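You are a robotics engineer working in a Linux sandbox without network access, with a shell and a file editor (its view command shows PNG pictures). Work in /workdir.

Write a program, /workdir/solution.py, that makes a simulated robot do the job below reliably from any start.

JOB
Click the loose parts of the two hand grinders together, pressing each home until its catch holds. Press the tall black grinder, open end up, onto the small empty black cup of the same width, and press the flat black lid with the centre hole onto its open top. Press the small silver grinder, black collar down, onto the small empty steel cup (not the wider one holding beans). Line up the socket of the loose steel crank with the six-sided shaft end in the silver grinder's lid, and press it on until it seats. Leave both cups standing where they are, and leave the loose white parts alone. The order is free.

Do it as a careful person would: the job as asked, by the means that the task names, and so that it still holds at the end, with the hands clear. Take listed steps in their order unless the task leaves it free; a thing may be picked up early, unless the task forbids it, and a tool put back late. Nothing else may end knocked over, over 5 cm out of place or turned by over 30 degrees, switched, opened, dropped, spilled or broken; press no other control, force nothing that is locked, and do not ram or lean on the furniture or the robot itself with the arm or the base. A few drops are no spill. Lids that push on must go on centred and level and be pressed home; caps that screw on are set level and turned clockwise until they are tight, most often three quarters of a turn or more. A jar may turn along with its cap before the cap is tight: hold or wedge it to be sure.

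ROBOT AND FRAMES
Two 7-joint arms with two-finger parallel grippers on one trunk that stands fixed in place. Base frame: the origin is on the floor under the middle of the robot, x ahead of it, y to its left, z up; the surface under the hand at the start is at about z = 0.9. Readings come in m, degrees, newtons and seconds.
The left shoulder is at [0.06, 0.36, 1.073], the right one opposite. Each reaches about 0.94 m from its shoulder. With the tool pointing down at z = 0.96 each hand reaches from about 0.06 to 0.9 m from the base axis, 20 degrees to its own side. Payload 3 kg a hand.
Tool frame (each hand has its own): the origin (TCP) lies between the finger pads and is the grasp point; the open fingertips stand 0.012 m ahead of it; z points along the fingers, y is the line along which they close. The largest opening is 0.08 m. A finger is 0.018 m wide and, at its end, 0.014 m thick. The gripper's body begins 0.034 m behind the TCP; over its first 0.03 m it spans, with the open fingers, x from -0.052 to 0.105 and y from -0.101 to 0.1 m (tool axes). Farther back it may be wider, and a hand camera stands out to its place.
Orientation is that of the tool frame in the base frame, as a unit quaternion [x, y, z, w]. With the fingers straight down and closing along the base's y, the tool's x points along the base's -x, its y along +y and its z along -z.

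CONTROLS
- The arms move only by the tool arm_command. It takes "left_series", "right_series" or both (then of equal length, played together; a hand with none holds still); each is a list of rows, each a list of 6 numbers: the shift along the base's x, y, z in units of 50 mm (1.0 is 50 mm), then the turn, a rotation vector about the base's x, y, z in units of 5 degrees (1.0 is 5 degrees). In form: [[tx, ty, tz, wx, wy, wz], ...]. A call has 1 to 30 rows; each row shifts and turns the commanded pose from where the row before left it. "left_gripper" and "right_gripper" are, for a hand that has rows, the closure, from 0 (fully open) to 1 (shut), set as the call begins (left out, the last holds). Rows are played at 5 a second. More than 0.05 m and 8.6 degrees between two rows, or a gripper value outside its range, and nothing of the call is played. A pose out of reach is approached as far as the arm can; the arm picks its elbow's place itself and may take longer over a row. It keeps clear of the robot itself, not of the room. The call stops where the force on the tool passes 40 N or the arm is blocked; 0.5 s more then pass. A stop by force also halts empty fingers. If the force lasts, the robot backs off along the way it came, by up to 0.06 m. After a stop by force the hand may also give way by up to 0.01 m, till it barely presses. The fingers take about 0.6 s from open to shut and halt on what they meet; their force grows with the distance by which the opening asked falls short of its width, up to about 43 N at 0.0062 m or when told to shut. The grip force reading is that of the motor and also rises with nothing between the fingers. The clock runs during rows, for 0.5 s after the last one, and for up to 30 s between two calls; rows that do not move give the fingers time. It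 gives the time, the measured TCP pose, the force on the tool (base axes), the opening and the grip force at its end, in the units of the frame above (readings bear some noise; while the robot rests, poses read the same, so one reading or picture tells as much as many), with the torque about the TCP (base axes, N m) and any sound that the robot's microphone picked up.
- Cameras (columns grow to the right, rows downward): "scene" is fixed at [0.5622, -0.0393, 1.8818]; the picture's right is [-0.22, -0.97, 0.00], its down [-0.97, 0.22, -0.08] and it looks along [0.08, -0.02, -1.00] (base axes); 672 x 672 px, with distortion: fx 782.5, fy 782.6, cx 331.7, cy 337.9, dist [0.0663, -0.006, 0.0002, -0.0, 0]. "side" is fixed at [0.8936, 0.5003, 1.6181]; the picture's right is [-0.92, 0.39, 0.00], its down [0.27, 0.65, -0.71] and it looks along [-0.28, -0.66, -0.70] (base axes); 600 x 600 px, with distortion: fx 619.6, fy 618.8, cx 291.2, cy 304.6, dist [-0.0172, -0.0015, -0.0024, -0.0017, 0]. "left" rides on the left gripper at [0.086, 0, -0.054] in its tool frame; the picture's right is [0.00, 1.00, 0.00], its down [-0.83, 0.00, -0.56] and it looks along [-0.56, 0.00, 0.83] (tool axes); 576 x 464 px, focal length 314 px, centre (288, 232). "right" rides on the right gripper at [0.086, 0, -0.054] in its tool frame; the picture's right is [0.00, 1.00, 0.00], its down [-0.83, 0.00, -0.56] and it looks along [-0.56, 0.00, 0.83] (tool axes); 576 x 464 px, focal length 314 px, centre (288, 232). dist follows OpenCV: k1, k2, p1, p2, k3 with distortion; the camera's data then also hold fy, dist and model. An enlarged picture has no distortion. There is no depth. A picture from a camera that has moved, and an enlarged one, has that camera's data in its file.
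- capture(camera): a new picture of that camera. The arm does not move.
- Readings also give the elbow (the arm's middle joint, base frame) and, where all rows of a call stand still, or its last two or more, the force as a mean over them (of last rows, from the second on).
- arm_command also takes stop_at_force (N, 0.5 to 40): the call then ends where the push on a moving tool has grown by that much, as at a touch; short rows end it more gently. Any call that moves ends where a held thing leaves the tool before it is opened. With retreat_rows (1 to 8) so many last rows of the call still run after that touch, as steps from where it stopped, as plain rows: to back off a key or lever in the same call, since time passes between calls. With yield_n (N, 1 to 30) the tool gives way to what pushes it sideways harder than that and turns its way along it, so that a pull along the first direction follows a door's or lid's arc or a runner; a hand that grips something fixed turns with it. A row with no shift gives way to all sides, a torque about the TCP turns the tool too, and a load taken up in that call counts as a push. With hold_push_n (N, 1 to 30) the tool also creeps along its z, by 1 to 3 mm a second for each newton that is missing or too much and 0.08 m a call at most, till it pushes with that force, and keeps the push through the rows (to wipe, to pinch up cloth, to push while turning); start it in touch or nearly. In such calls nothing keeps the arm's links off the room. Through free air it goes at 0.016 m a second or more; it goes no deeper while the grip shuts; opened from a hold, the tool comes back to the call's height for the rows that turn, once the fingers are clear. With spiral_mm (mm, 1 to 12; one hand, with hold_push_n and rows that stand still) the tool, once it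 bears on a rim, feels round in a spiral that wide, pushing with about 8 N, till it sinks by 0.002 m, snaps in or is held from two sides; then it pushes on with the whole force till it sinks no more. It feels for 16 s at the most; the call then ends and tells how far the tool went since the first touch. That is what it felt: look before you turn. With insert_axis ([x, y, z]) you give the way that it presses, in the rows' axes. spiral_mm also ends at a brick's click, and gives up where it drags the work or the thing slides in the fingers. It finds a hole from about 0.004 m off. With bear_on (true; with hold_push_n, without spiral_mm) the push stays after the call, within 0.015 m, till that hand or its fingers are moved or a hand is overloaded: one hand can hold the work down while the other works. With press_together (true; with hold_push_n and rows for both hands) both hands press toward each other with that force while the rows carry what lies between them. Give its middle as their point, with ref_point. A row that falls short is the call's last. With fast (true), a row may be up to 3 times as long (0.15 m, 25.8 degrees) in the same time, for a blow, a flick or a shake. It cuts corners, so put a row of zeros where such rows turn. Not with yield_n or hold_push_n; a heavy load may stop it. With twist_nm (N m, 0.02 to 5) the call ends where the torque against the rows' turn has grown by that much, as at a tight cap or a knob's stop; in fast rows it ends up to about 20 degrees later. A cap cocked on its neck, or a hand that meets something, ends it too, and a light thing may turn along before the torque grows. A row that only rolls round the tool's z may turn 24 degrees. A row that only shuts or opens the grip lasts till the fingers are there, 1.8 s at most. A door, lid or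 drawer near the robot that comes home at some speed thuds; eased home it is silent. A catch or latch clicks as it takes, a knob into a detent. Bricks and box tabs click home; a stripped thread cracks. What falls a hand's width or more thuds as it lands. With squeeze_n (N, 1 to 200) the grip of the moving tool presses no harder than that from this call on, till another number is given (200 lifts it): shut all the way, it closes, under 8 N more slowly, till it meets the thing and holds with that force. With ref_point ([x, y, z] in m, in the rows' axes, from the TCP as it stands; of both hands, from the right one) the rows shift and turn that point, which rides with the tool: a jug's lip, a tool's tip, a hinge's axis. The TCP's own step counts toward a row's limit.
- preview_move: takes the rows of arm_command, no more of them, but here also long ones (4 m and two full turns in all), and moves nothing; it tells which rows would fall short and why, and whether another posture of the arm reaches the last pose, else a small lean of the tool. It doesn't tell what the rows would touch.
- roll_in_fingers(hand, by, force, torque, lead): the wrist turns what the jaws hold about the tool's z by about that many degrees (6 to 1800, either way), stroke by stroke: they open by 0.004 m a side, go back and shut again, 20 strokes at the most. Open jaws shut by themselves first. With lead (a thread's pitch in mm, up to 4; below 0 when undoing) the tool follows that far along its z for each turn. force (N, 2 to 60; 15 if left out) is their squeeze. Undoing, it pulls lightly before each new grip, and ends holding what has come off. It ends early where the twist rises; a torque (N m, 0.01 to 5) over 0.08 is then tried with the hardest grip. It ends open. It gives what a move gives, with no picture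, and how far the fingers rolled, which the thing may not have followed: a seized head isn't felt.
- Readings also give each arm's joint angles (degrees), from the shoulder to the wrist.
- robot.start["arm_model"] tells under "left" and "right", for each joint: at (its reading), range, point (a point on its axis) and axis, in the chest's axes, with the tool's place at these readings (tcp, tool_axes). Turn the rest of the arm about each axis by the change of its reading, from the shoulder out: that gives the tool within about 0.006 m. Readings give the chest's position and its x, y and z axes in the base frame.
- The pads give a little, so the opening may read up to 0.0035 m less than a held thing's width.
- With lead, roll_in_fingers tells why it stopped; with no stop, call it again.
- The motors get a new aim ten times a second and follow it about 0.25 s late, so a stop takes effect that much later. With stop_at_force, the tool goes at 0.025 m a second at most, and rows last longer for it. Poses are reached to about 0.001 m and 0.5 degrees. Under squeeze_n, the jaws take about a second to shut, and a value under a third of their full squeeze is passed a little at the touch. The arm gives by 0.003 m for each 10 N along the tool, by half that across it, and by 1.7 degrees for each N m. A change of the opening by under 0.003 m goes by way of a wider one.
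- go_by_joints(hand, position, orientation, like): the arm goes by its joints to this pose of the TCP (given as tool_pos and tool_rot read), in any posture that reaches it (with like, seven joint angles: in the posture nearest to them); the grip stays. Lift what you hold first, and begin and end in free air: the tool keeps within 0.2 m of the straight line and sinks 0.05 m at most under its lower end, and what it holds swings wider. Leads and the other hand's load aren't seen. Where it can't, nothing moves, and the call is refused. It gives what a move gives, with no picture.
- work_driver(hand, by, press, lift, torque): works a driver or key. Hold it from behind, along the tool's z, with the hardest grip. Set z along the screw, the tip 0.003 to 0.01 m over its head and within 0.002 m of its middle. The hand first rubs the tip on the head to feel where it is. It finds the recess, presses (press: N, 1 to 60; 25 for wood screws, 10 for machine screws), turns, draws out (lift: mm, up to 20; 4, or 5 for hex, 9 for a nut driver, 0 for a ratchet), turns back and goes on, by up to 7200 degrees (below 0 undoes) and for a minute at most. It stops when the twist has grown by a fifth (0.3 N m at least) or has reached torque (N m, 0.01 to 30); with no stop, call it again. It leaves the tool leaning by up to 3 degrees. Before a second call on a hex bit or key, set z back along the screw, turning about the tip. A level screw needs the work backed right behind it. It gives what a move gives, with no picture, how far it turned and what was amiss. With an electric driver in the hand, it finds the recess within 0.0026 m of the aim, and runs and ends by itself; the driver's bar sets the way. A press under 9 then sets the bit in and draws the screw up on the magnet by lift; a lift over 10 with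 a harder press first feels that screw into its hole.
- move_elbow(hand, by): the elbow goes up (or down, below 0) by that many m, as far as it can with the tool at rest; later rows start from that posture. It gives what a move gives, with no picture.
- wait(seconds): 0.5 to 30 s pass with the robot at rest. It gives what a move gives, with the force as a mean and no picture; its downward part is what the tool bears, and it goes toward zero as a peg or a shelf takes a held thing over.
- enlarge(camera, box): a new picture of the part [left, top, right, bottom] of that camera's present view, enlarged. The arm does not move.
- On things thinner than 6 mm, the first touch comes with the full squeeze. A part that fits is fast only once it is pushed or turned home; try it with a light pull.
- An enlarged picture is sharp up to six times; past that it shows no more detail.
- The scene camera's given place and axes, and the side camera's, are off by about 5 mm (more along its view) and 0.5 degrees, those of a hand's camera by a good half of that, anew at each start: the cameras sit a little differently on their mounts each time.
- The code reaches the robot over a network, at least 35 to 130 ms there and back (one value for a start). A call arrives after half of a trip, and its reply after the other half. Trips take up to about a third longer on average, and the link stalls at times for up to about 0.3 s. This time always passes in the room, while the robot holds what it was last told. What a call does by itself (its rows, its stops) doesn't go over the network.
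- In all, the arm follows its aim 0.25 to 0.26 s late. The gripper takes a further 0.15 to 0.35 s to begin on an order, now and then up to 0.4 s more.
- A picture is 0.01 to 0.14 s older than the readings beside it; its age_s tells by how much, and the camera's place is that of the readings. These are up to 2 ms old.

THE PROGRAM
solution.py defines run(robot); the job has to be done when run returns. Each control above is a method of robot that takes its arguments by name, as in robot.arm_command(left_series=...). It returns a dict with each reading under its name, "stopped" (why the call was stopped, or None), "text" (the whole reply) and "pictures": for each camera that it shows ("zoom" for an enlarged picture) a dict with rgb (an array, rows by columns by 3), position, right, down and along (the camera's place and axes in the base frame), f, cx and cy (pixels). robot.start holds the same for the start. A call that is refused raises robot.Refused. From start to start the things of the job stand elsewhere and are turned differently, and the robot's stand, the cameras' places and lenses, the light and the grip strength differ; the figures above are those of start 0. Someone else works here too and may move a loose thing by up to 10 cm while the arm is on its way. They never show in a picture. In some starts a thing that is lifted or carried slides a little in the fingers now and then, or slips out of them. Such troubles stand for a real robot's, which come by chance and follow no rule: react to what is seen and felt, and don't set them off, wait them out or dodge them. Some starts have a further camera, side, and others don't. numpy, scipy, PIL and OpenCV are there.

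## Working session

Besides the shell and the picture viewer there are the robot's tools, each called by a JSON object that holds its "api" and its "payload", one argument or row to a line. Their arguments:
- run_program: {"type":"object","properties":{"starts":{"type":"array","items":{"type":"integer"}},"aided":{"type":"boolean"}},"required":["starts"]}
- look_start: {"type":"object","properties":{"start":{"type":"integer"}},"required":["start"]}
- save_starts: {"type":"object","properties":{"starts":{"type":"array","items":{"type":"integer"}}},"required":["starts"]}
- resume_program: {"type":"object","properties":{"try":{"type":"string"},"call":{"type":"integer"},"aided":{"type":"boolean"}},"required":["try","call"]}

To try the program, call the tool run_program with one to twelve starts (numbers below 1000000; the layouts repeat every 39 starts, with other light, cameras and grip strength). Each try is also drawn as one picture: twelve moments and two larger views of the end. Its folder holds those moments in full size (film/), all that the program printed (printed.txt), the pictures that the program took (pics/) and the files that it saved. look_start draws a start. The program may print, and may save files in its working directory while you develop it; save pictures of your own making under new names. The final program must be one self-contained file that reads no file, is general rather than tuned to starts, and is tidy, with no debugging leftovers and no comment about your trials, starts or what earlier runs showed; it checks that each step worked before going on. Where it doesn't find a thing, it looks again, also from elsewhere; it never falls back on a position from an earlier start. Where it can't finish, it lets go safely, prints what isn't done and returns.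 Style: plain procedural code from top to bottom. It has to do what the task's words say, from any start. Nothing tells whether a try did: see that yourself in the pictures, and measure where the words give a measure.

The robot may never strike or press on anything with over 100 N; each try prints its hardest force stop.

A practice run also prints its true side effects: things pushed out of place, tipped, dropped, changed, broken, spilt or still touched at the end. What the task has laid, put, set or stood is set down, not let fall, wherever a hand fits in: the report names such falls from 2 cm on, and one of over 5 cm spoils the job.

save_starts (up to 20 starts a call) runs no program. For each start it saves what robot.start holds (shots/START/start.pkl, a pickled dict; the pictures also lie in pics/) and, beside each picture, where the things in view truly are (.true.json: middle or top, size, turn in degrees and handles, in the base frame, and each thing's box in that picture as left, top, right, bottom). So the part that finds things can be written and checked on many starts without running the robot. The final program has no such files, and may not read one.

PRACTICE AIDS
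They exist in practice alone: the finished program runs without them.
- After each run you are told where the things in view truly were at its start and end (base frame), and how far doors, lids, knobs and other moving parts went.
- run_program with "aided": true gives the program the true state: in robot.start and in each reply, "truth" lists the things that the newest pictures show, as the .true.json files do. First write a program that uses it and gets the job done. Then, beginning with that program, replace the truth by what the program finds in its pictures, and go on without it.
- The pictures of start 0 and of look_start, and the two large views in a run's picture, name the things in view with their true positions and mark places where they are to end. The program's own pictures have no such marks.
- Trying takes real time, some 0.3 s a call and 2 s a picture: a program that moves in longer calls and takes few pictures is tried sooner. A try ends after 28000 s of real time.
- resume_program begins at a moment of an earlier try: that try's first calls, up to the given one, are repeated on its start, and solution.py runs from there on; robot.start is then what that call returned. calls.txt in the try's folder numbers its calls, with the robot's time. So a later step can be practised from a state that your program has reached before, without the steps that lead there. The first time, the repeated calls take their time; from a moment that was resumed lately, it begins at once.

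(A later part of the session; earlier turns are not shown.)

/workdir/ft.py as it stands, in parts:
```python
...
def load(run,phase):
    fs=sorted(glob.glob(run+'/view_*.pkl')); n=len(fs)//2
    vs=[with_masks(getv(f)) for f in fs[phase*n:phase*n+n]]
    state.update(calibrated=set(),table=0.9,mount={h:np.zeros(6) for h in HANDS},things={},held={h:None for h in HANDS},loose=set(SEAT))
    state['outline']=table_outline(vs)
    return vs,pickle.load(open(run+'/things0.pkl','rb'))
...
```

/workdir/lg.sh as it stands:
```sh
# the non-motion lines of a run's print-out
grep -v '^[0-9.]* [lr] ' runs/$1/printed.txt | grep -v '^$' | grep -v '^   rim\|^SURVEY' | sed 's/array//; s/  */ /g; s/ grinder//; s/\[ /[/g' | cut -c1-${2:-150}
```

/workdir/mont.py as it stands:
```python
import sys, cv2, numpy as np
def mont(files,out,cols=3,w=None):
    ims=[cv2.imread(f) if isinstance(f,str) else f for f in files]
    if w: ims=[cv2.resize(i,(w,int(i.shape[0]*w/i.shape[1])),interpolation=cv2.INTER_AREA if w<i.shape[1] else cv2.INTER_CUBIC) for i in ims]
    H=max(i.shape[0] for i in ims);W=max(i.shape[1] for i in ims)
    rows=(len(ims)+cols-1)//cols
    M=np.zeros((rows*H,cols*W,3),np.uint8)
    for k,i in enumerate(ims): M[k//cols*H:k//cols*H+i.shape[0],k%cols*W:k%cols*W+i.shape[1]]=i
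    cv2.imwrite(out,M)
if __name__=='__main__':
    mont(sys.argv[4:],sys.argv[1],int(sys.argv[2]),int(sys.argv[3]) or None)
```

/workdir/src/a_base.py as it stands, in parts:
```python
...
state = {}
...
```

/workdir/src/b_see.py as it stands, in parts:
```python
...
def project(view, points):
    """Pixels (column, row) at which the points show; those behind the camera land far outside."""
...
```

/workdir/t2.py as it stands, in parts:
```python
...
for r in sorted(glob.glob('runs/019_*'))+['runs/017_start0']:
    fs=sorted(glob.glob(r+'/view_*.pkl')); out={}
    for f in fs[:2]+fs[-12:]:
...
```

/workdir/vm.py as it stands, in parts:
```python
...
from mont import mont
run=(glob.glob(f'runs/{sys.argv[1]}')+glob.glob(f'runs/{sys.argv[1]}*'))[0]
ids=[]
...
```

{"api": "run_program", "payload": {
  "starts": [20,21,22,23,24,25,26,27,28]
}}

```text
start 20: the program ran to its end; ended at 537 s after 252 calls; force stops 0; side effects: none; picture: runs/044_start20/film.png
truly, at the start (base frame, m): tall grinder catch cup middle [0.701, 0.127, 0.926], turned -25.0 degrees; tall coffee grinder middle [0.76, -0.04, 0.973], turned 90.0 degrees; small grinder catch cup middle [0.792, 0.036, 0.926], turned 92.0 degrees; small grinder hex drive middle [0.74, -0.3, 0.998], turned 90.0 degrees; plunger middle [0.649, 0.405, 1.023], turned 110.0 degrees; small grinder lid middle [0.74, -0.3, 1.0], turned 90.0 degrees; small grinder crank knob middle [0.61, -0.13, 0.923], turned to -0.0 degrees (shut 0.0, open 360.0); small grinder crank handle middle [0.61, -0.181, 0.902], turned 90.0 degrees; small coffee grinder middle [0.74, -0.3, 0.961], turned 90.0 degrees; coffee press middle [0.64, 0.43, 0.986], turned 110.0 degrees; tall grinder lid middle [0.72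, 0.23, 0.906], turned 90.0 degrees; tall grinder ring burr middle [0.76, -0.04, 0.918], turned 90.0 degrees; tall grinder cone burr middle [0.76, -0.04, 0.918], turned 90.0 degrees
truly, at the end (base frame, m): tall grinder catch cup middle [0.701, 0.127, 0.926], turned -25.0 degrees; tall coffee grinder middle [0.701, 0.127, 1.002], turned 102.0 degrees; small grinder catch cup middle [0.791, 0.036, 0.926], turned 92.0 degrees; small grinder hex drive middle [0.792, 0.036, 1.027], turned 147.0 degrees; plunger middle [0.649, 0.405, 1.023], turned 110.0 degrees; coffee press middle [0.64, 0.43, 0.986], turned 110.0 degrees; tall grinder lid middle [0.701, 0.126, 1.055], turned -174.0 degrees
truly, parts that move: small grinder crank knob turns from 0 (shut) to 360 (open) degrees: -0 at the start, -0.1 to -0 on the way, -0.1 at the end; tall grinder shaft turns from 0 (shut) to 360 (open) degrees: -0 at the start, -0 to -0 on the way, 0 at the end; kitchen scale tare button slides from 0 (shut) to 2 (open) mm: -0 at the start, -0 to -0 on the way, -0 at the end; small grinder shaft turns from 0 (shut) to 360 (open) degrees: -0 at the start, -0 to -0 on the way, 0 at the end; tall grinder burr spring slides from 0 (shut) to 2 (open) mm: 0 at the start, 0 to 0 on the way, 0 at the end

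start 21: the program ran to its end; ended at 706 s after 283 calls; force stops 0; side effects: none; picture: runs/044_start21/film.png
truly, at the start (base frame, m): tall grinder catch cup middle [0.605, 0.151, 0.926], turned 17.0 degrees; tall coffee grinder middle [0.76, 0.01, 0.973], turned 90.0 degrees; small grinder catch cup middle [0.873, -0.259, 0.926], turned -138.0 degrees; small grinder hex drive middle [0.74, -0.25, 0.998], turned 90.0 degrees; plunger middle [0.649, 0.455, 1.023], turned 110.0 degrees; small grinder lid middle [0.74, -0.25, 1.0], turned 90.0 degrees; small coffee grinder middle [0.74, -0.25, 0.961], turned 90.0 degrees; tall grinder lid middle [0.72, 0.28, 0.906], turned 90.0 degrees; small grinder crank handle middle [0.61, -0.131, 0.902], turned 90.0 degrees; tall grinder shaft middle [0.76, 0.01, 0.957], turned to -0.0 degrees (shut 0.0, open 360.0); coffee press middle [0.64, 0.48, 0.986], turned 110.0 degrees; small grinder crank knob middle [0.61, -0.08, 0.923], turned to -0.0 degrees (shut 0.0, open 360.0); glass succulent planter middle [0.64, -0.56, 0.942], turned 90.0 degrees
truly, at the end (base frame, m): tall grinder catch cup middle [0.639, 0.066, 0.926], turned 16.0 degrees; tall coffee grinder middle [0.639, 0.066, 1.002], turned 90.0 degrees; small grinder catch cup middle [0.873, -0.259, 0.926], turned -138.0 degrees; small grinder hex drive middle [0.873, -0.259, 1.027], turned 90.0 degrees; plunger middle [0.649, 0.455, 1.023], turned 110.0 degrees; coffee press middle [0.64, 0.48, 0.986], turned 110.0 degrees; tall grinder lid middle [0.639, 0.067, 1.055], turned -6.0 degrees
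truly, parts that move: tall grinder shaft turns from 0 (shut) to 360 (open) degrees: -0 at the start, -0 to -0 on the way, -0 at the end; small grinder crank knob turns from 0 (shut) to 360 (open) degrees: -0 at the start, -0.1 to 0.1 on the way, -0.1 at the end; small grinder shaft turns from 0 (shut) to 360 (open) degrees: -0 at the start, -0 to -0 on the way, -0 at the end

start 22: the program ran to its end; ended at 475 s after 222 calls; force stops 0; side effects: none; picture: runs/044_start22/film.png
truly, at the start (base frame, m): tall grinder catch cup middle [0.681, 0.084, 0.926], turned -141.0 degrees; tall coffee grinder middle [0.71, 0.01, 0.973], turned 90.0 degrees; small grinder catch cup middle [0.836, -0.028, 0.926], turned 9.0 degrees; small grinder hex drive middle [0.69, -0.25, 0.998], turned 90.0 degrees; small grinder lid middle [0.69, -0.25, 1.0], turned 90.0 degrees; small coffee grinder middle [0.69, -0.25, 0.961], turned 90.0 degrees; tall grinder shaft middle [0.71, 0.01, 0.957], turned to -0.0 degrees (shut 0.0, open 360.0); plunger middle [0.599, 0.455, 1.023], turned 110.0 degrees; small grinder crank handle middle [0.56, -0.131, 0.902], turned 90.0 degrees; tall grinder lid middle [0.67, 0.28, 0.906], turned 90.0 degrees; tall grinder ring burr middle [0.71, 0.01, 0.918], turned 90.0 degrees; glass succulent planter middle [0.59, -0.56, 0.942], turned 90.0 degrees; tall grinder cone burr middle [0.71, 0.01, 0.918], turned 90.0 degrees; small grinder crank knob middle [0.56, -0.08, 0.923], turned to -0.0 degrees (shut 0.0, open 360.0); coffee press middle [0.59, 0.48, 0.986], turned 110.0 degrees; small grinder click washer middle [0.825, -0.142, 0.902], turned 105.0 degrees
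truly, at the end (base frame, m): tall grinder catch cup middle [0.681, 0.084, 0.926], turned -141.0 degrees; tall coffee grinder middle [0.681, 0.084, 1.002], turned 90.0 degrees; small grinder catch cup middle [0.837, -0.029, 0.926], turned 9.0 degrees; small grinder hex drive middle [0.837, -0.029, 1.027], turned 90.0 degrees; plunger middle [0.599, 0.455, 1.023], turned 110.0 degrees; coffee press middle [0.59, 0.48, 0.986], turned 110.0 degrees; glass succulent planter middle [0.59, -0.56, 0.942], turned 90.0 degrees
truly, parts that move: tall grinder shaft turns from 0 (shut) to 360 (open) degrees: -0 at the start, -0 to -0 on the way, -0 at the end; small grinder crank knob turns from 0 (shut) to 360 (open) degrees: -0 at the start, -0 to -0 on the way, -0 at the end; kitchen scale tare button slides from 0 (shut) to 2 (open) mm: -0 at the start, -0 to -0 on the way, -0 at the end; small grinder shaft turns from 0 (shut) to 360 (open) degrees: -0 at the start, -0 to -0 on the way, -0 at the end

start 23: the program ran to its end; ended at 464 s after 208 calls; force stops 0; side effects: none; picture: runs/044_start23/film.png
truly, at the start (base frame, m): tall grinder catch cup middle [0.603, 0.098, 0.926], turned -38.0 degrees; tall coffee grinder middle [0.76, 0.01, 0.973], turned 90.0 degrees; small grinder catch cup middle [0.83, 0.036, 0.926], turned -78.0 degrees; small grinder hex drive middle [0.74, -0.25, 0.998], turned 90.0 degrees; small grinder lid middle [0.74, -0.25, 1.0], turned 90.0 degrees; small coffee grinder middle [0.74, -0.25, 0.961], turned 90.0 degrees; small grinder crank handle middle [0.61, -0.131, 0.902], turned 90.0 degrees; small grinder crank knob middle [0.61, -0.08, 0.923], turned to -0.0 degrees (shut 0.0, open 360.0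); glass succulent planter middle [0.64, -0.56, 0.942], turned 90.0 degrees; plunger middle [0.649, 0.455, 1.023], turned 110.0 degrees; tall grinder shaft middle [0.76, 0.01, 0.957], turned to -0.0 degrees (shut 0.0, open 360.0); tall grinder lid middle [0.72, 0.28, 0.906], turned 90.0 degrees; tall grinder ring burr middle [0.76, 0.01, 0.918], turned 90.0 degrees; tall grinder cone burr middle [0.76, 0.01, 0.918], turned 90.0 degrees; coffee press middle [0.64, 0.48, 0.986], turned 110.0 degrees; small grinder click washer middle [0.875, -0.142, 0.902], turned 105.0 degrees
truly, at the end (base frame, m): tall grinder catch cup middle [0.603, 0.098, 0.926], turned -38.0 degrees; tall coffee grinder middle [0.603, 0.098, 1.002], turned 90.0 degrees; small grinder catch cup middle [0.83, 0.036, 0.926], turned -78.0 degrees; small grinder hex drive middle [0.83, 0.036, 1.027], turned 138.0 degrees; plunger middle [0.649, 0.455, 1.023], turned 110.0 degrees; tall grinder lid middle [0.603, 0.097, 1.055], turned 6.0 degrees; coffee press middle [0.64, 0.48, 0.986], turned 110.0 degrees
truly, parts that move: small grinder crank knob turns from 0 (shut) to 360 (open) degrees: -0 at the start, -0.1 to -0 on the way, -0.1 at the end; tall grinder shaft turns from 0 (shut) to 360 (open) degrees: -0 at the start, -0 to -0 on the way, -0 at the end; kitchen scale tare button slides from 0 (shut) to 2 (open) mm: -0 at the start, -0 to -0 on the way, -0 at the end; small grinder shaft turns from 0 (shut) to 360 (open) degrees: -0 at the start, -0 to -0 on the way, -0 at the end

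start 24: the program ran to its end; ended at 459 s after 214 calls; force stops 0; side effects: none; picture: runs/044_start24/film.png
truly, at the start (base frame, m): tall grinder catch cup middle [0.67, 0.101, 0.926], turned -86.0 degrees; tall coffee grinder middle [0.76, -0.04, 0.973], turned 90.0 degrees; small grinder catch cup middle [0.795, -0.211, 0.926], turned 124.0 degrees; small grinder hex drive middle [0.74, -0.3, 0.998], turned 90.0 degrees; small grinder lid middle [0.74, -0.3, 1.0], turned 90.0 degrees; plunger middle [0.649, 0.405, 1.023], turned 110.0 degrees; small coffee grinder middle [0.74, -0.3, 0.961], turned 90.0 degrees; tall grinder lid middle [0.72, 0.23, 0.906], turned 90.0 degrees; small grinder crank handle middle [0.61, -0.181, 0.902], turned 90.0 degrees; tall grinder shaft middle [0.76, -0.04, 0.957], turned to -0.0 degrees (shut 0.0, open 360.0); glass succulent planter middle [0.64, -0.61, 0.942], turned 90.0 degrees; small grinder crank knob middle [0.61, -0.13, 0.923], turned to -0.0 degrees (shut 0.0, open 360.0); coffee press middle [0.64, 0.43, 0.986], turned 110.0 degrees; tall grinder ring burr middle [0.76, -0.04, 0.918], turned 90.0 degrees; tall grinder cone burr middle [0.76, -0.04, 0.918], turned 90.0 degrees
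truly, at the end (base frame, m): tall grinder catch cup middle [0.669, 0.101, 0.926], turned -86.0 degrees; tall coffee grinder middle [0.669, 0.101, 1.002], turned 102.0 degrees; small grinder catch cup middle [0.795, -0.211, 0.926], turned 123.0 degrees; small grinder hex drive middle [0.795, -0.211, 1.027], turned 102.0 degrees; plunger middle [0.649, 0.405, 1.023], turned 110.0 degrees; coffee press middle [0.64, 0.43, 0.986], turned 110.0 degrees; tall grinder lid middle [0.669, 0.101, 1.054], turned 175.0 degrees
truly, parts that move: tall grinder shaft turns from 0 (shut) to 360 (open) degrees: -0 at the start, -0 to -0 on the way, 0 at the end; small grinder crank knob turns from 0 (shut) to 360 (open) degrees: -0 at the start, -0.1 to -0 on the way, -0.1 at the end

start 25: the program ran to its end; ended at 593 s after 275 calls; force stops 0; side effects: none; picture: runs/044_start25/film.png
truly, at the start (base frame, m): tall grinder catch cup middle [0.809, 0.149, 0.926], turned 100.0 degrees; tall coffee grinder middle [0.76, 0.06, 0.973], turned 90.0 degrees; small grinder catch cup middle [0.646, -0.24, 0.926], turned -47.0 degrees; small grinder hex drive middle [0.74, -0.2, 0.998], turned 90.0 degrees; small grinder lid middle [0.74, -0.2, 1.0], turned 90.0 degrees; small coffee grinder middle [0.74, -0.2, 0.961], turned 90.0 degrees; small grinder crank handle middle [0.61, -0.081, 0.902], turned 90.0 degrees; small grinder crank knob middle [0.61, -0.03, 0.923], turned to -0.0 degrees (shut 0.0, open 360.0); plunger middle [0.649, 0.505, 1.023], turned 110.0 degrees; tall grinder shaft middle [0.76, 0.06, 0.957], turned to -0.0 degrees (shut 0.0, open 360.0); glass succulent planter middle [0.64, -0.51, 0.942], turned 90.0 degrees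; tall grinder lid middle [0.72, 0.33, 0.906], turned 90.0 degrees; coffee press middle [0.64, 0.53, 0.986], turned 110.0 degrees
truly, at the end (base frame, m): tall grinder catch cup middle [0.809, 0.148, 0.926], turned 100.0 degrees; tall coffee grinder middle [0.809, 0.148, 1.002], turned 90.0 degrees; small grinder catch cup middle [0.619, -0.309, 0.926], turned -54.0 degrees; small grinder hex drive middle [0.619, -0.309, 1.027], turned 90.0 degrees; small grinder lid middle [0.619, -0.309, 1.03], turned 90.0 degrees; small grinder crank handle middle [0.661, -0.285, 1.037], turned 29.0 degrees; small coffee grinder middle [0.619, -0.309, 0.99], turned 90.0 degrees; plunger middle [0.649, 0.505, 1.023], turned 110.0 degrees; small grinder crank knob middle [0.702, -0.262, 1.067], turned to 0.2 degrees (shut 0.0, open 360.0); coffee press middle [0.64, 0.53, 0.986], turned 110.0 degrees; glass succulent planter middle [0.64, -0.51, 0.942], turned 90.0 degrees
truly, parts that move: small grinder crank knob turns from 0 (shut) to 360 (open) degrees: -0 at the start, -0 to 0.2 on the way, 0.2 at the end; tall grinder shaft turns from 0 (shut) to 360 (open) degrees: -0 at the start, -0 to -0 on the way, -0 at the end; kitchen scale tare button slides from 0 (shut) to 2 (open) mm: -0 at the start, -0 to -0 on the way, -0 at the end; tall grinder burr spring slides from 0 (shut) to 2 (open) mm: 0 at the start, 0 to 0 on the way, 0 at the end

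start 26: the program ran to its end; ended at 651 s after 283 calls; force stops 0; side effects: none; picture: runs/044_start26/film.png
truly, at the start (base frame, m): tall grinder catch cup middle [0.749, 0.157, 0.926], turned -65.0 degrees; tall coffee grinder middle [0.81, 0.06, 0.973], turned 90.0 degrees; small grinder catch cup middle [0.679, 0.046, 0.926], turned 145.0 degrees; small grinder hex drive middle [0.79, -0.2, 0.998], turned 90.0 degrees; small grinder lid middle [0.79, -0.2, 1.0], turned 90.0 degrees; small coffee grinder middle [0.79, -0.2, 0.961], turned 90.0 degrees; small grinder crank handle middle [0.66, -0.081, 0.902], turned 90.0 degrees; small grinder crank knob middle [0.66, -0.03, 0.923], turned to -0.0 degrees (shut 0.0, open 360.0); plunger middle [0.699, 0.505, 1.023], turned 110.0 degrees; tall grinder lid middle [0.77, 0.33, 0.906], turned 90.0 degrees; tall grinder shaft middle [0.81, 0.06, 0.957], turned to -0.0 degrees (shut 0.0, open 360.0); tall grinder ring burr middle [0.81, 0.06, 0.918], turned 90.0 degrees; tall grinder cone burr middle [0.81, 0.06, 0.918], turned 90.0 degrees; coffee press middle [0.69, 0.53, 0.986], turned 110.0 degrees; small grinder click washer middle [0.926, -0.091, 0.902], turned 105.0 degrees; glass succulent planter middle [0.69, -0.51, 0.942], turned 90.0 degrees
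truly, at the end (base frame, m): tall grinder catch cup middle [0.749, 0.157, 0.926], turned -65.0 degrees; tall coffee grinder middle [0.749, 0.157, 1.002], turned 85.0 degrees; small grinder catch cup middle [0.679, 0.046, 0.926], turned 145.0 degrees; small grinder hex drive middle [0.679, 0.046, 1.027], turned 126.0 degrees; plunger middle [0.699, 0.505, 1.023], turned 110.0 degrees
truly, parts that move: small grinder crank knob turns from 0 (shut) to 360 (open) degrees: -0 at the start, -0 to 0.1 on the way, 0.1 at the end; tall grinder shaft turns from 0 (shut) to 360 (open) degrees: -0 at the start, -0 to -0 on the way, -0 at the end

start 27: the program ran to its end; ended at 753 s after 316 calls; force stops 0; side effects: none; picture: runs/044_start27/film.png
truly, at the start (base frame, m): tall grinder catch cup middle [0.824, -0.05, 0.926], turned -89.0 degrees; tall coffee grinder middle [0.76, 0.01, 0.973], turned 90.0 degrees; small grinder catch cup middle [0.832, 0.065, 0.926], turned -29.0 degrees; small grinder hex drive middle [0.74, -0.25, 0.998], turned 90.0 degrees; small grinder lid middle [0.74, -0.25, 1.0], turned 90.0 degrees; small coffee grinder middle [0.74, -0.25, 0.961], turned 90.0 degrees; plunger middle [0.649, 0.455, 1.023], turned 110.0 degrees; tall grinder lid middle [0.72, 0.28, 0.906], turned 90.0 degrees; small grinder crank handle middle [0.61, -0.131, 0.902], turned 90.0 degrees; small grinder crank knob middle [0.61, -0.08, 0.923], turned to -0.0 degrees (shut 0.0, open 360.0); coffee press middle [0.64, 0.48, 0.986], turned 110.0 degrees; tall grinder shaft middle [0.76, 0.01, 0.957], turned to -0.0 degrees (shut 0.0, open 360.0); tall grinder ring burr middle [0.76, 0.01, 0.918], turned 90.0 degrees; tall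 grinder cone burr middle [0.76, 0.01, 0.918], turned 90.0 degrees; small grinder click washer middle [0.875, -0.142, 0.902], turned 105.0 degrees; small grinder adjustment nut middle [0.905, -0.162, 0.903], turned 130.0 degrees
truly, at the end (base frame, m): tall grinder catch cup middle [0.823, -0.05, 0.926], turned -89.0 degrees; tall coffee grinder middle [0.823, -0.05, 1.002], turned 90.0 degrees; small grinder catch cup middle [0.832, 0.064, 0.926], turned -29.0 degrees; small grinder hex drive middle [0.832, 0.064, 1.027], turned 102.0 degrees; plunger middle [0.649, 0.455, 1.023], turned 110.0 degrees; coffee press middle [0.64, 0.48, 0.986], turned 110.0 degrees
truly, parts that move: small grinder crank knob turns from 0 (shut) to 360 (open) degrees: -0 at the start, -0 to 0.1 on the way, 0 at the end; tall grinder shaft turns from 0 (shut) to 360 (open) degrees: -0 at the start, -0 to -0 on the way, -0 at the end; kitchen scale tare button slides from 0 (shut) to 2 (open) mm: -0 at the start, -0 to -0 on the way, -0 at the end; small grinder shaft turns from 0 (shut) to 360 (open) degrees: -0 at the start, -0 to -0 on the way, 0 at the end; tall grinder burr spring slides from 0 (shut) to 2 (open) mm: 0 at the start, 0 to 0 on the way, 0 at the end

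start 28: the program ran to its end; ended at 563 s after 288 calls; force stops 0; side effects: none; picture: runs/044_start28/film.png
truly, at the start (base frame, m): tall grinder catch cup middle [0.837, 0.027, 0.926], turned -160.0 degrees; tall coffee grinder middle [0.71, 0.01, 0.973], turned 90.0 degrees; small grinder catch cup middle [0.632, -0.097, 0.926], turned -100.0 degrees; small grinder hex drive middle [0.69, -0.25, 0.998], turned 90.0 degrees; small grinder lid middle [0.69, -0.25, 1.0], turned 90.0 degrees; plunger middle [0.599, 0.455, 1.023], turned 110.0 degrees; small coffee grinder middle [0.69, -0.25, 0.961], turned 90.0 degrees; tall grinder lid middle [0.67, 0.28, 0.906], turned 90.0 degrees; small grinder crank handle middle [0.56, -0.131, 0.902], turned 90.0 degrees; small grinder crank knob middle [0.56, -0.08, 0.923], turned to -0.0 degrees (shut 0.0, open 360.0); coffee press middle [0.59, 0.48, 0.986], turned 110.0 degrees; tall grinder shaft middle [0.71, 0.01, 0.957], turned to -0.0 degrees (shut 0.0, open 360.0); tall grinder ring burr middle [0.71, 0.01, 0.918], turned 90.0 degrees; tall grinder cone burr middle [0.71, 0.01, 0.918], turned 90.0 degrees; small grinder click washer middle [0.825, -0.142, 0.902], turned 105.0 degrees; glass succulent planter middle [0.59, -0.56, 0.942], turned 90.0 degrees
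truly, at the end (base frame, m): tall grinder catch cup middle [0.836, 0.028, 0.926], turned -160.0 degrees; tall coffee grinder middle [0.836, 0.028, 1.002], turned 90.0 degrees; small grinder catch cup middle [0.632, -0.097, 0.926], turned -100.0 degrees; small grinder hex drive middle [0.632, -0.097, 1.027], turned 102.0 degrees; plunger middle [0.599, 0.455, 1.023], turned 110.0 degrees; coffee press middle [0.59, 0.48, 0.986], turned 110.0 degrees; small grinder lid middle [0.632, -0.097, 1.03], turned 102.0 degrees; glass succulent planter middle [0.59, -0.56, 0.942], turned 90.0 degrees
truly, parts that move: small grinder crank knob turns from 0 (shut) to 360 (open) degrees: -0 at the start, -0 to 0.1 on the way, 0.1 at the end; tall grinder shaft turns from 0 (shut) to 360 (open) degrees: -0 at the start, -0 to -0 on the way, -0 at the end; kitchen scale tare button slides from 0 (shut) to 2 (open) mm: -0 at the start, -0 to -0 on the way, -0 at the end; small grinder shaft turns from 0 (shut) to 360 (open) degrees: -0 at the start, -0 to -0 on the way, 0 at the end; tall grinder burr spring slides from 0 (shut) to 2 (open) mm: 0 at the start, 0 to 0 on the way, 0 at the end
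```

```bash
cd /workdir; for s in 20 21 22 23 24 25 26 27 28; do echo "== $s: $(grep -c "'joints'" runs/044_start$s/printed.txt) $(grep -c "out of reach" runs/044_start$s/printed.txt) $(grep -c '^FEEL' runs/044_start$s/printed.txt) $(grep -c '^SLID' runs/044_start$s/printed.txt) $(grep -o "heard: [a-z]*" runs/044_start$s/printed.txt | cut -c8- | tr '\n' ' ') $(grep '^END' runs/044_start$s/printed.txt | cut -c1-16) $(grep '^ERR' runs/044_start$s/printed.txt | cut -c5-60 | tr '\n' '|')"; done; cp -r src src_old8; grep -h "^PLAN" runs/044*/printed.txt | cut -c6-50 | awk '{printf "%s; ", $0}'
```

```text
== 20: 2 0 11 1 snap snap snap snap  END set() 0 4    
== 21: 1 0 5 1 snap snap snap snap  END set() 2 4    the black cup is not where it was seen|the crank slipped out of the fingers|
== 22: 0 0 6 1 snap snap snap snap  END set() 0 4    
== 23: 1 0 6 2 snap snap snap snap  END set() 0 4    
== 24: 1 0 7 1 snap snap snap snap  END set() 0 4    
== 25: 2 0 10 0 snap snap snap snap  END set() 1 4    the steel cup is not where it was seen|
== 26: 2 0 8 5 snap snap snap snap  END set() 1 4    the black grinder cannot be brought to its seat in this |
== 27: 1 0 10 4 snap snap snap snap  END set() 1 4    the crank cannot be brought to its seat in this grip|
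== 28: 2 0 14 0 snap snap snap snap  END set() 0 4    
black grinder right 25 10 73 None; lid left -5 12 52 None; silver grinder right 40 18 40 None; crank right 35 22 22 None; black grinder left 15 7 58 None; silver grinder right 30 12 45 None; black grinder left 15 7 32 None; lid left 15 8 24 None; crank right 30 16 16 None; crank right 30 18 18 None; black grinder left 5 2 40 None; lid left 0 1 37 None; silver grinder right 35 16 36 None; crank right 35 22 22 None; black grinder left 15 7 59 None; lid left 5 4 52 None; silver grinder right 40 21 48 None; crank right 35 31 31 None; black grinder right 15 6 50 None; lid left -5 31 43 None; silver grinder right 10 4 12 None; crank right 10 8 8 None; black grinder left 15 8 24 None; silver grinder right 0 1 18 None; lid left 15 13 16 None; crank right 0 3 3 None; black grinder left 25 10 27 None; black grinder left 0 1 15 None; silver grinder right 5 4 17 None; lid left 5 2 10 None; crank right 10 8 8 None; black grinder right 30 12 158 None; silver grinder left 45 32 146 None; crank right 10 3 139 (array([ 0.68, -0.1 ]), ; lid left -35 42 66 None; crank left 35 26 26 None; crank left 35 22 22 None; black grinder left 35 16 50 None; silver grinder right 0 0 34 None; lid left -30 26 35 None; crank right 15 9 9 None; 
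```

```bash
cd /workdir; ls runs/044_start20/film | tr '\n' ' '; cat > ends.py <<'E'
# python3 ends.py RUNPREFIX: the two large end views of each try, side by side
import sys,glob,cv2,numpy as np
T=[]
for r in sorted(glob.glob(f'runs/{sys.argv[1]}*'),key=lambda r:int(r.split('start')[1])):
    im=cv2.imread(r+'/film.png')[600:]
    t=np.hstack([im[:,120:520],im[:,711:1208]]); t=cv2.resize(t,None,fx=0.72,fy=0.72,interpolation=cv2.INTER_AREA)
    cv2.putText(t,r.split('start')[1],(5,22),0,0.8,(255,255,255),2); T.append(t)
while len(T)%3: T.append(0*T[0])
cv2.imwrite('v/ends.png',np.vstack([np.hstack(T[i:i+3]) for i in range(0,len(T),3)]))
E
python3 ends.py 044
```

```text
00_0s.png 01_19s.png 02_42s.png 03_86s.png 04_148s.png 05_178s.png 06_222s.png 07_263s.png 08_324s.png 09_406s.png 10_479s.png 11_537s.png 
```

View /workdir/v/ends.png

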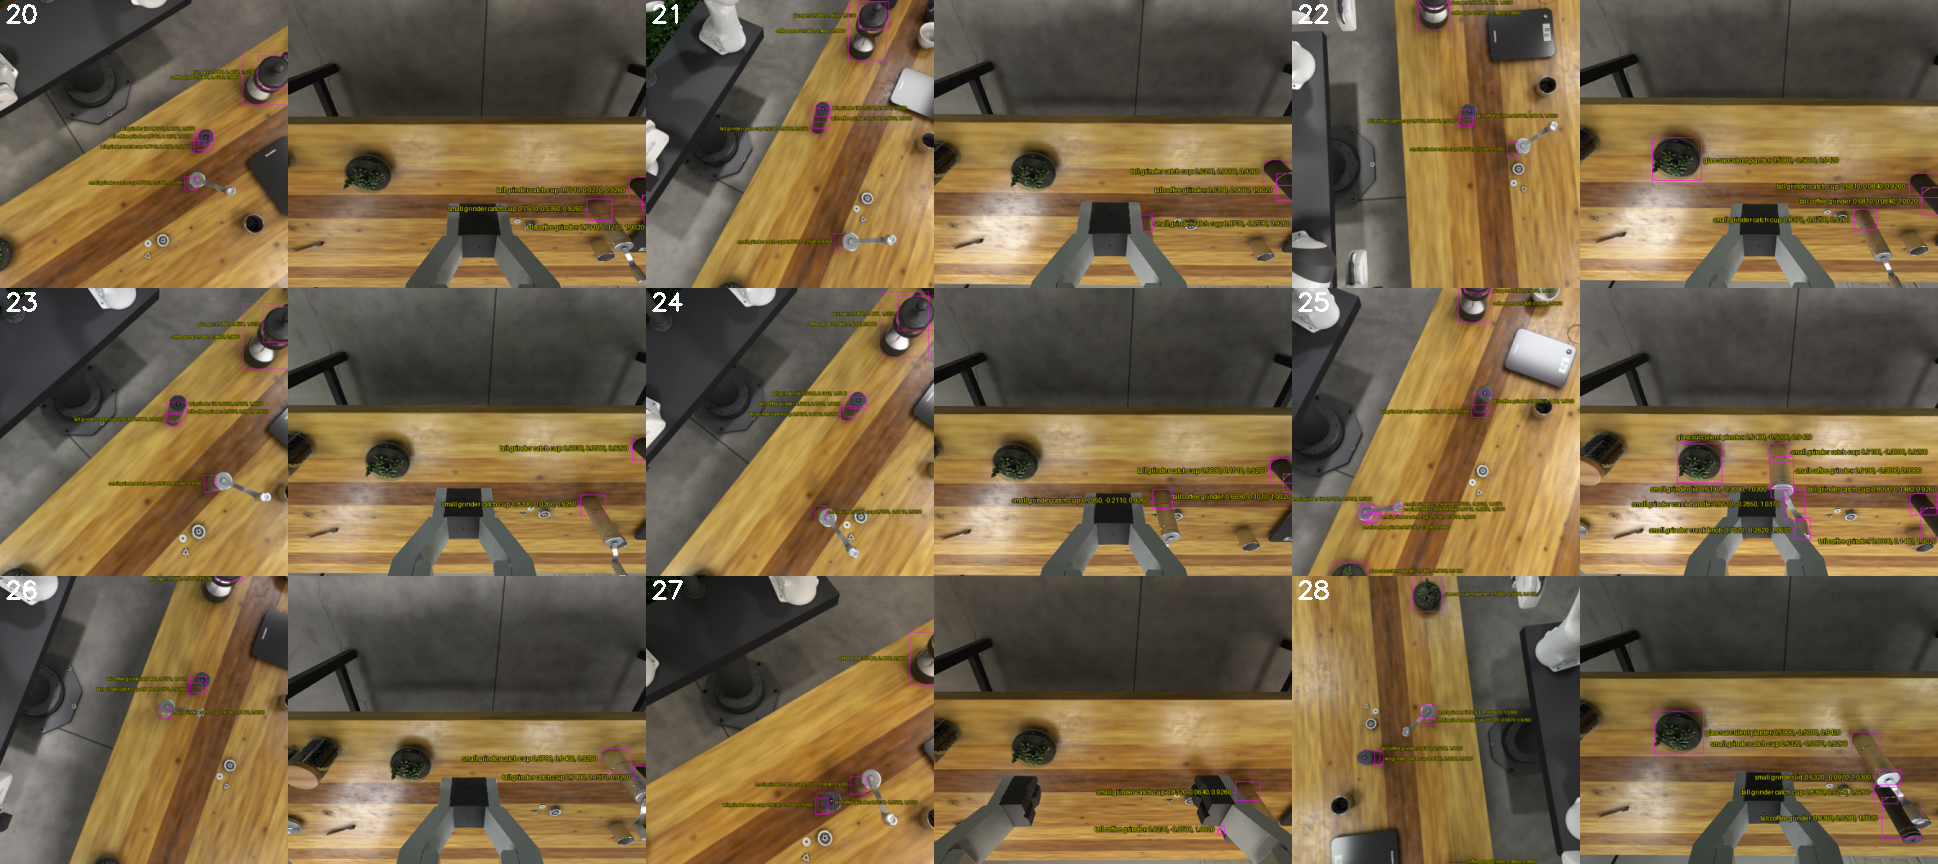

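```bash
cd /workdir; sh lg.sh 044_start26 120 | sed -n '/PLAN black/,/ERR/p' | grep -v "found\| cal " | head -16; echo; sh lg.sh 044_start27 120 | sed -n '/PLAN crank left/,/ERR/p' | grep -v "found\| cal " | head -16; python3 - <<'E'
import cv2,glob
im=cv2.imread(sorted(glob.glob('/workdir/runs/044_start26/film/*'))[-1]); h=im.shape[0]
cv2.imwrite('/workdir/v/a.png',cv2.resize(im[int(.25*h):int(.65*h),int(.4*h):int(.8*h)],None,fx=2,fy=2))
E
```

```text
PLAN black left 25 10 27 None
 top black cup [748.97 157.31 952.79 23.42] 0.145
 top black [809.9 60.36 1022.69 23.51] 0.148
 again black 31 [0.91 -0.08 0. ] 0.0 0.67 0.47
 grip black 32 tip [0.96 0.07 -0.62] turn [0.1 -0. -0. ] 0.67 0.46 []
 grip black 33 tip [1.01 -0.1 -22.46] turn [-0.1 0.9 -0. ] 0.74 0.14 []
SLID
 grip black 34 tip [-0.98 0.11 -4.79] turn [0. 0.9 0. ] 0.72 0.18 []
SLID
 grip black 35 tip [0.27 0.04 0.19] turn [0. -0.3 0. ] 0.77 0.74 []
setback: the black cannot be brought to its seat in this grip
ERR the black cannot be brought to its seat in this grip
PLAN black left 0 1 15 None
 top black cup [748.88 157.13 952.11 23.52] 0.095
 top black [680.35 237.95 1022.03 23.61] 0.088
 again black 52 [0.44 -0. 0. ] 0.0 0.63 0.52

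PLAN crank left 35 26 26 None
 top silver [832.17 64.78 1035.11 23.24] 0.089
 shaft -17.6 0.76 []
 lying crank 59 [636.13 -119.77 914.74] (np.float64(23.8), [-0.2, 0.0, 1.0]) 0.65 [0.63 0.62 0.62]
 again crank 61 [-0.33 0. 0. ] 0.1 0.68 0.49
 grip crank 62 tip [-0.53 0.46 0.19] turn [-0.1 -0.2 -0. ] 0.51 0.37 []
 grip crank 63 tip [-0.91 -0.33 0.05] turn [-0.1 2.9 0.1] 0.57 0.24 []
SLID
 again silver 64 [-1.44 0.26 0. ] 0.0 0.4 0.17
 top silver [832.14 64.8 1035.53 23.19] 0.053
 shaft -17.8 0.65 []
 grip crank 67 tip [-1.46 -0.16 0.01] turn [-0.1 2.9 0.2] 0.52 0.36 []
SLID
FEEL crank [-0. -0. 0.] [-0.1 -0.3 8.2]
FEEL crank [-0. 0.1 0. ] [0. -0.1 8.2]
FEEL crank [-0. 0.2 0. ] [-0.1 0.5 10.4]
```

View /workdir/v/a.png

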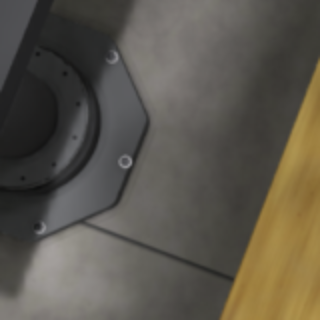

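```bash
cd /workdir; cat > ends2.py <<'E'
# python3 ends2.py RUNPREFIX: enlarged crops of both stacks in the last scene picture (debug builds)
from dv import *
import sys
T=[]
for r in sorted(glob.glob(f'runs/{sys.argv[1]}*'),key=lambda r:int(r.split('start')[1])):
    d=pickle.load(open(sorted(glob.glob(r+'/view_*.pkl'))[-1],'rb')); im=cv2.imdecode(d['rgb'],1)[...,::-1]
    state['mount']=d['mount']; row=[]
    for n in('lid','crank'):
        u,v=project(d,d['things'][n]['place']-[0,0,0.03]); row.append(cv2.resize(cv2.getRectSubPix(np.ascontiguousarray(im),(150,150),(float(u),float(v))),(260,260),interpolation=cv2.INTER_CUBIC))
    t=np.hstack(row); cv2.putText(t,r.split('start')[1],(5,22),0,0.8,(255,255,255),2); T.append(t)
while len(T)%3: T.append(0*T[0])
cv2.imwrite('v/ends.png',np.vstack([np.hstack(T[i:i+3]) for i in range(0,len(T),3)]))
E
python3 ends2.py 044; sh lg.sh 044_start27 120 | sed -n '/PLAN crank left/,/ERR/p' | grep -v "found\| cal " | sed -n 17,32p
```

```text
FEEL crank [0.4 -0.2 0. ] [0.3 -0.5 10.5]
FEEL crank [-0.5 -0.1 0. ] [-0.6 -0.2 8.1]
 grip crank 68 tip [-0.05 -0.03 0. ] turn [-0.1 0.6 -0.1] 0.57 0.49 []
SLID
 again silver 69 [-1.94 -0.07 0. ] 0.0 0.35 0.14
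 top silver [831.95 64.27 1035.33 23.23] 0.205
 shaft -17.5 0.62 []
 grip crank 72 tip [-1.21 -0.14 -1.24] turn [0. 3.5 -0.1] 0.35 0.05 []
 grip crank 73 tip [-1.72 -0.06 0.01] turn [0. 4.8 -0.2] 0.37 0.1 []
SLID
 grip crank 74 tip [0. 0. 0.] turn [0. 0. 0.] 0.4 0.4 []
setback: the crank cannot be brought to its seat in this grip
ERR the crank cannot be brought to its seat in this grip
PLAN crank left 35 22 22 None
 top silver [831.92 64.27 1035.17 23.25] 0.081
 shaft -18.5 0.77 []
```

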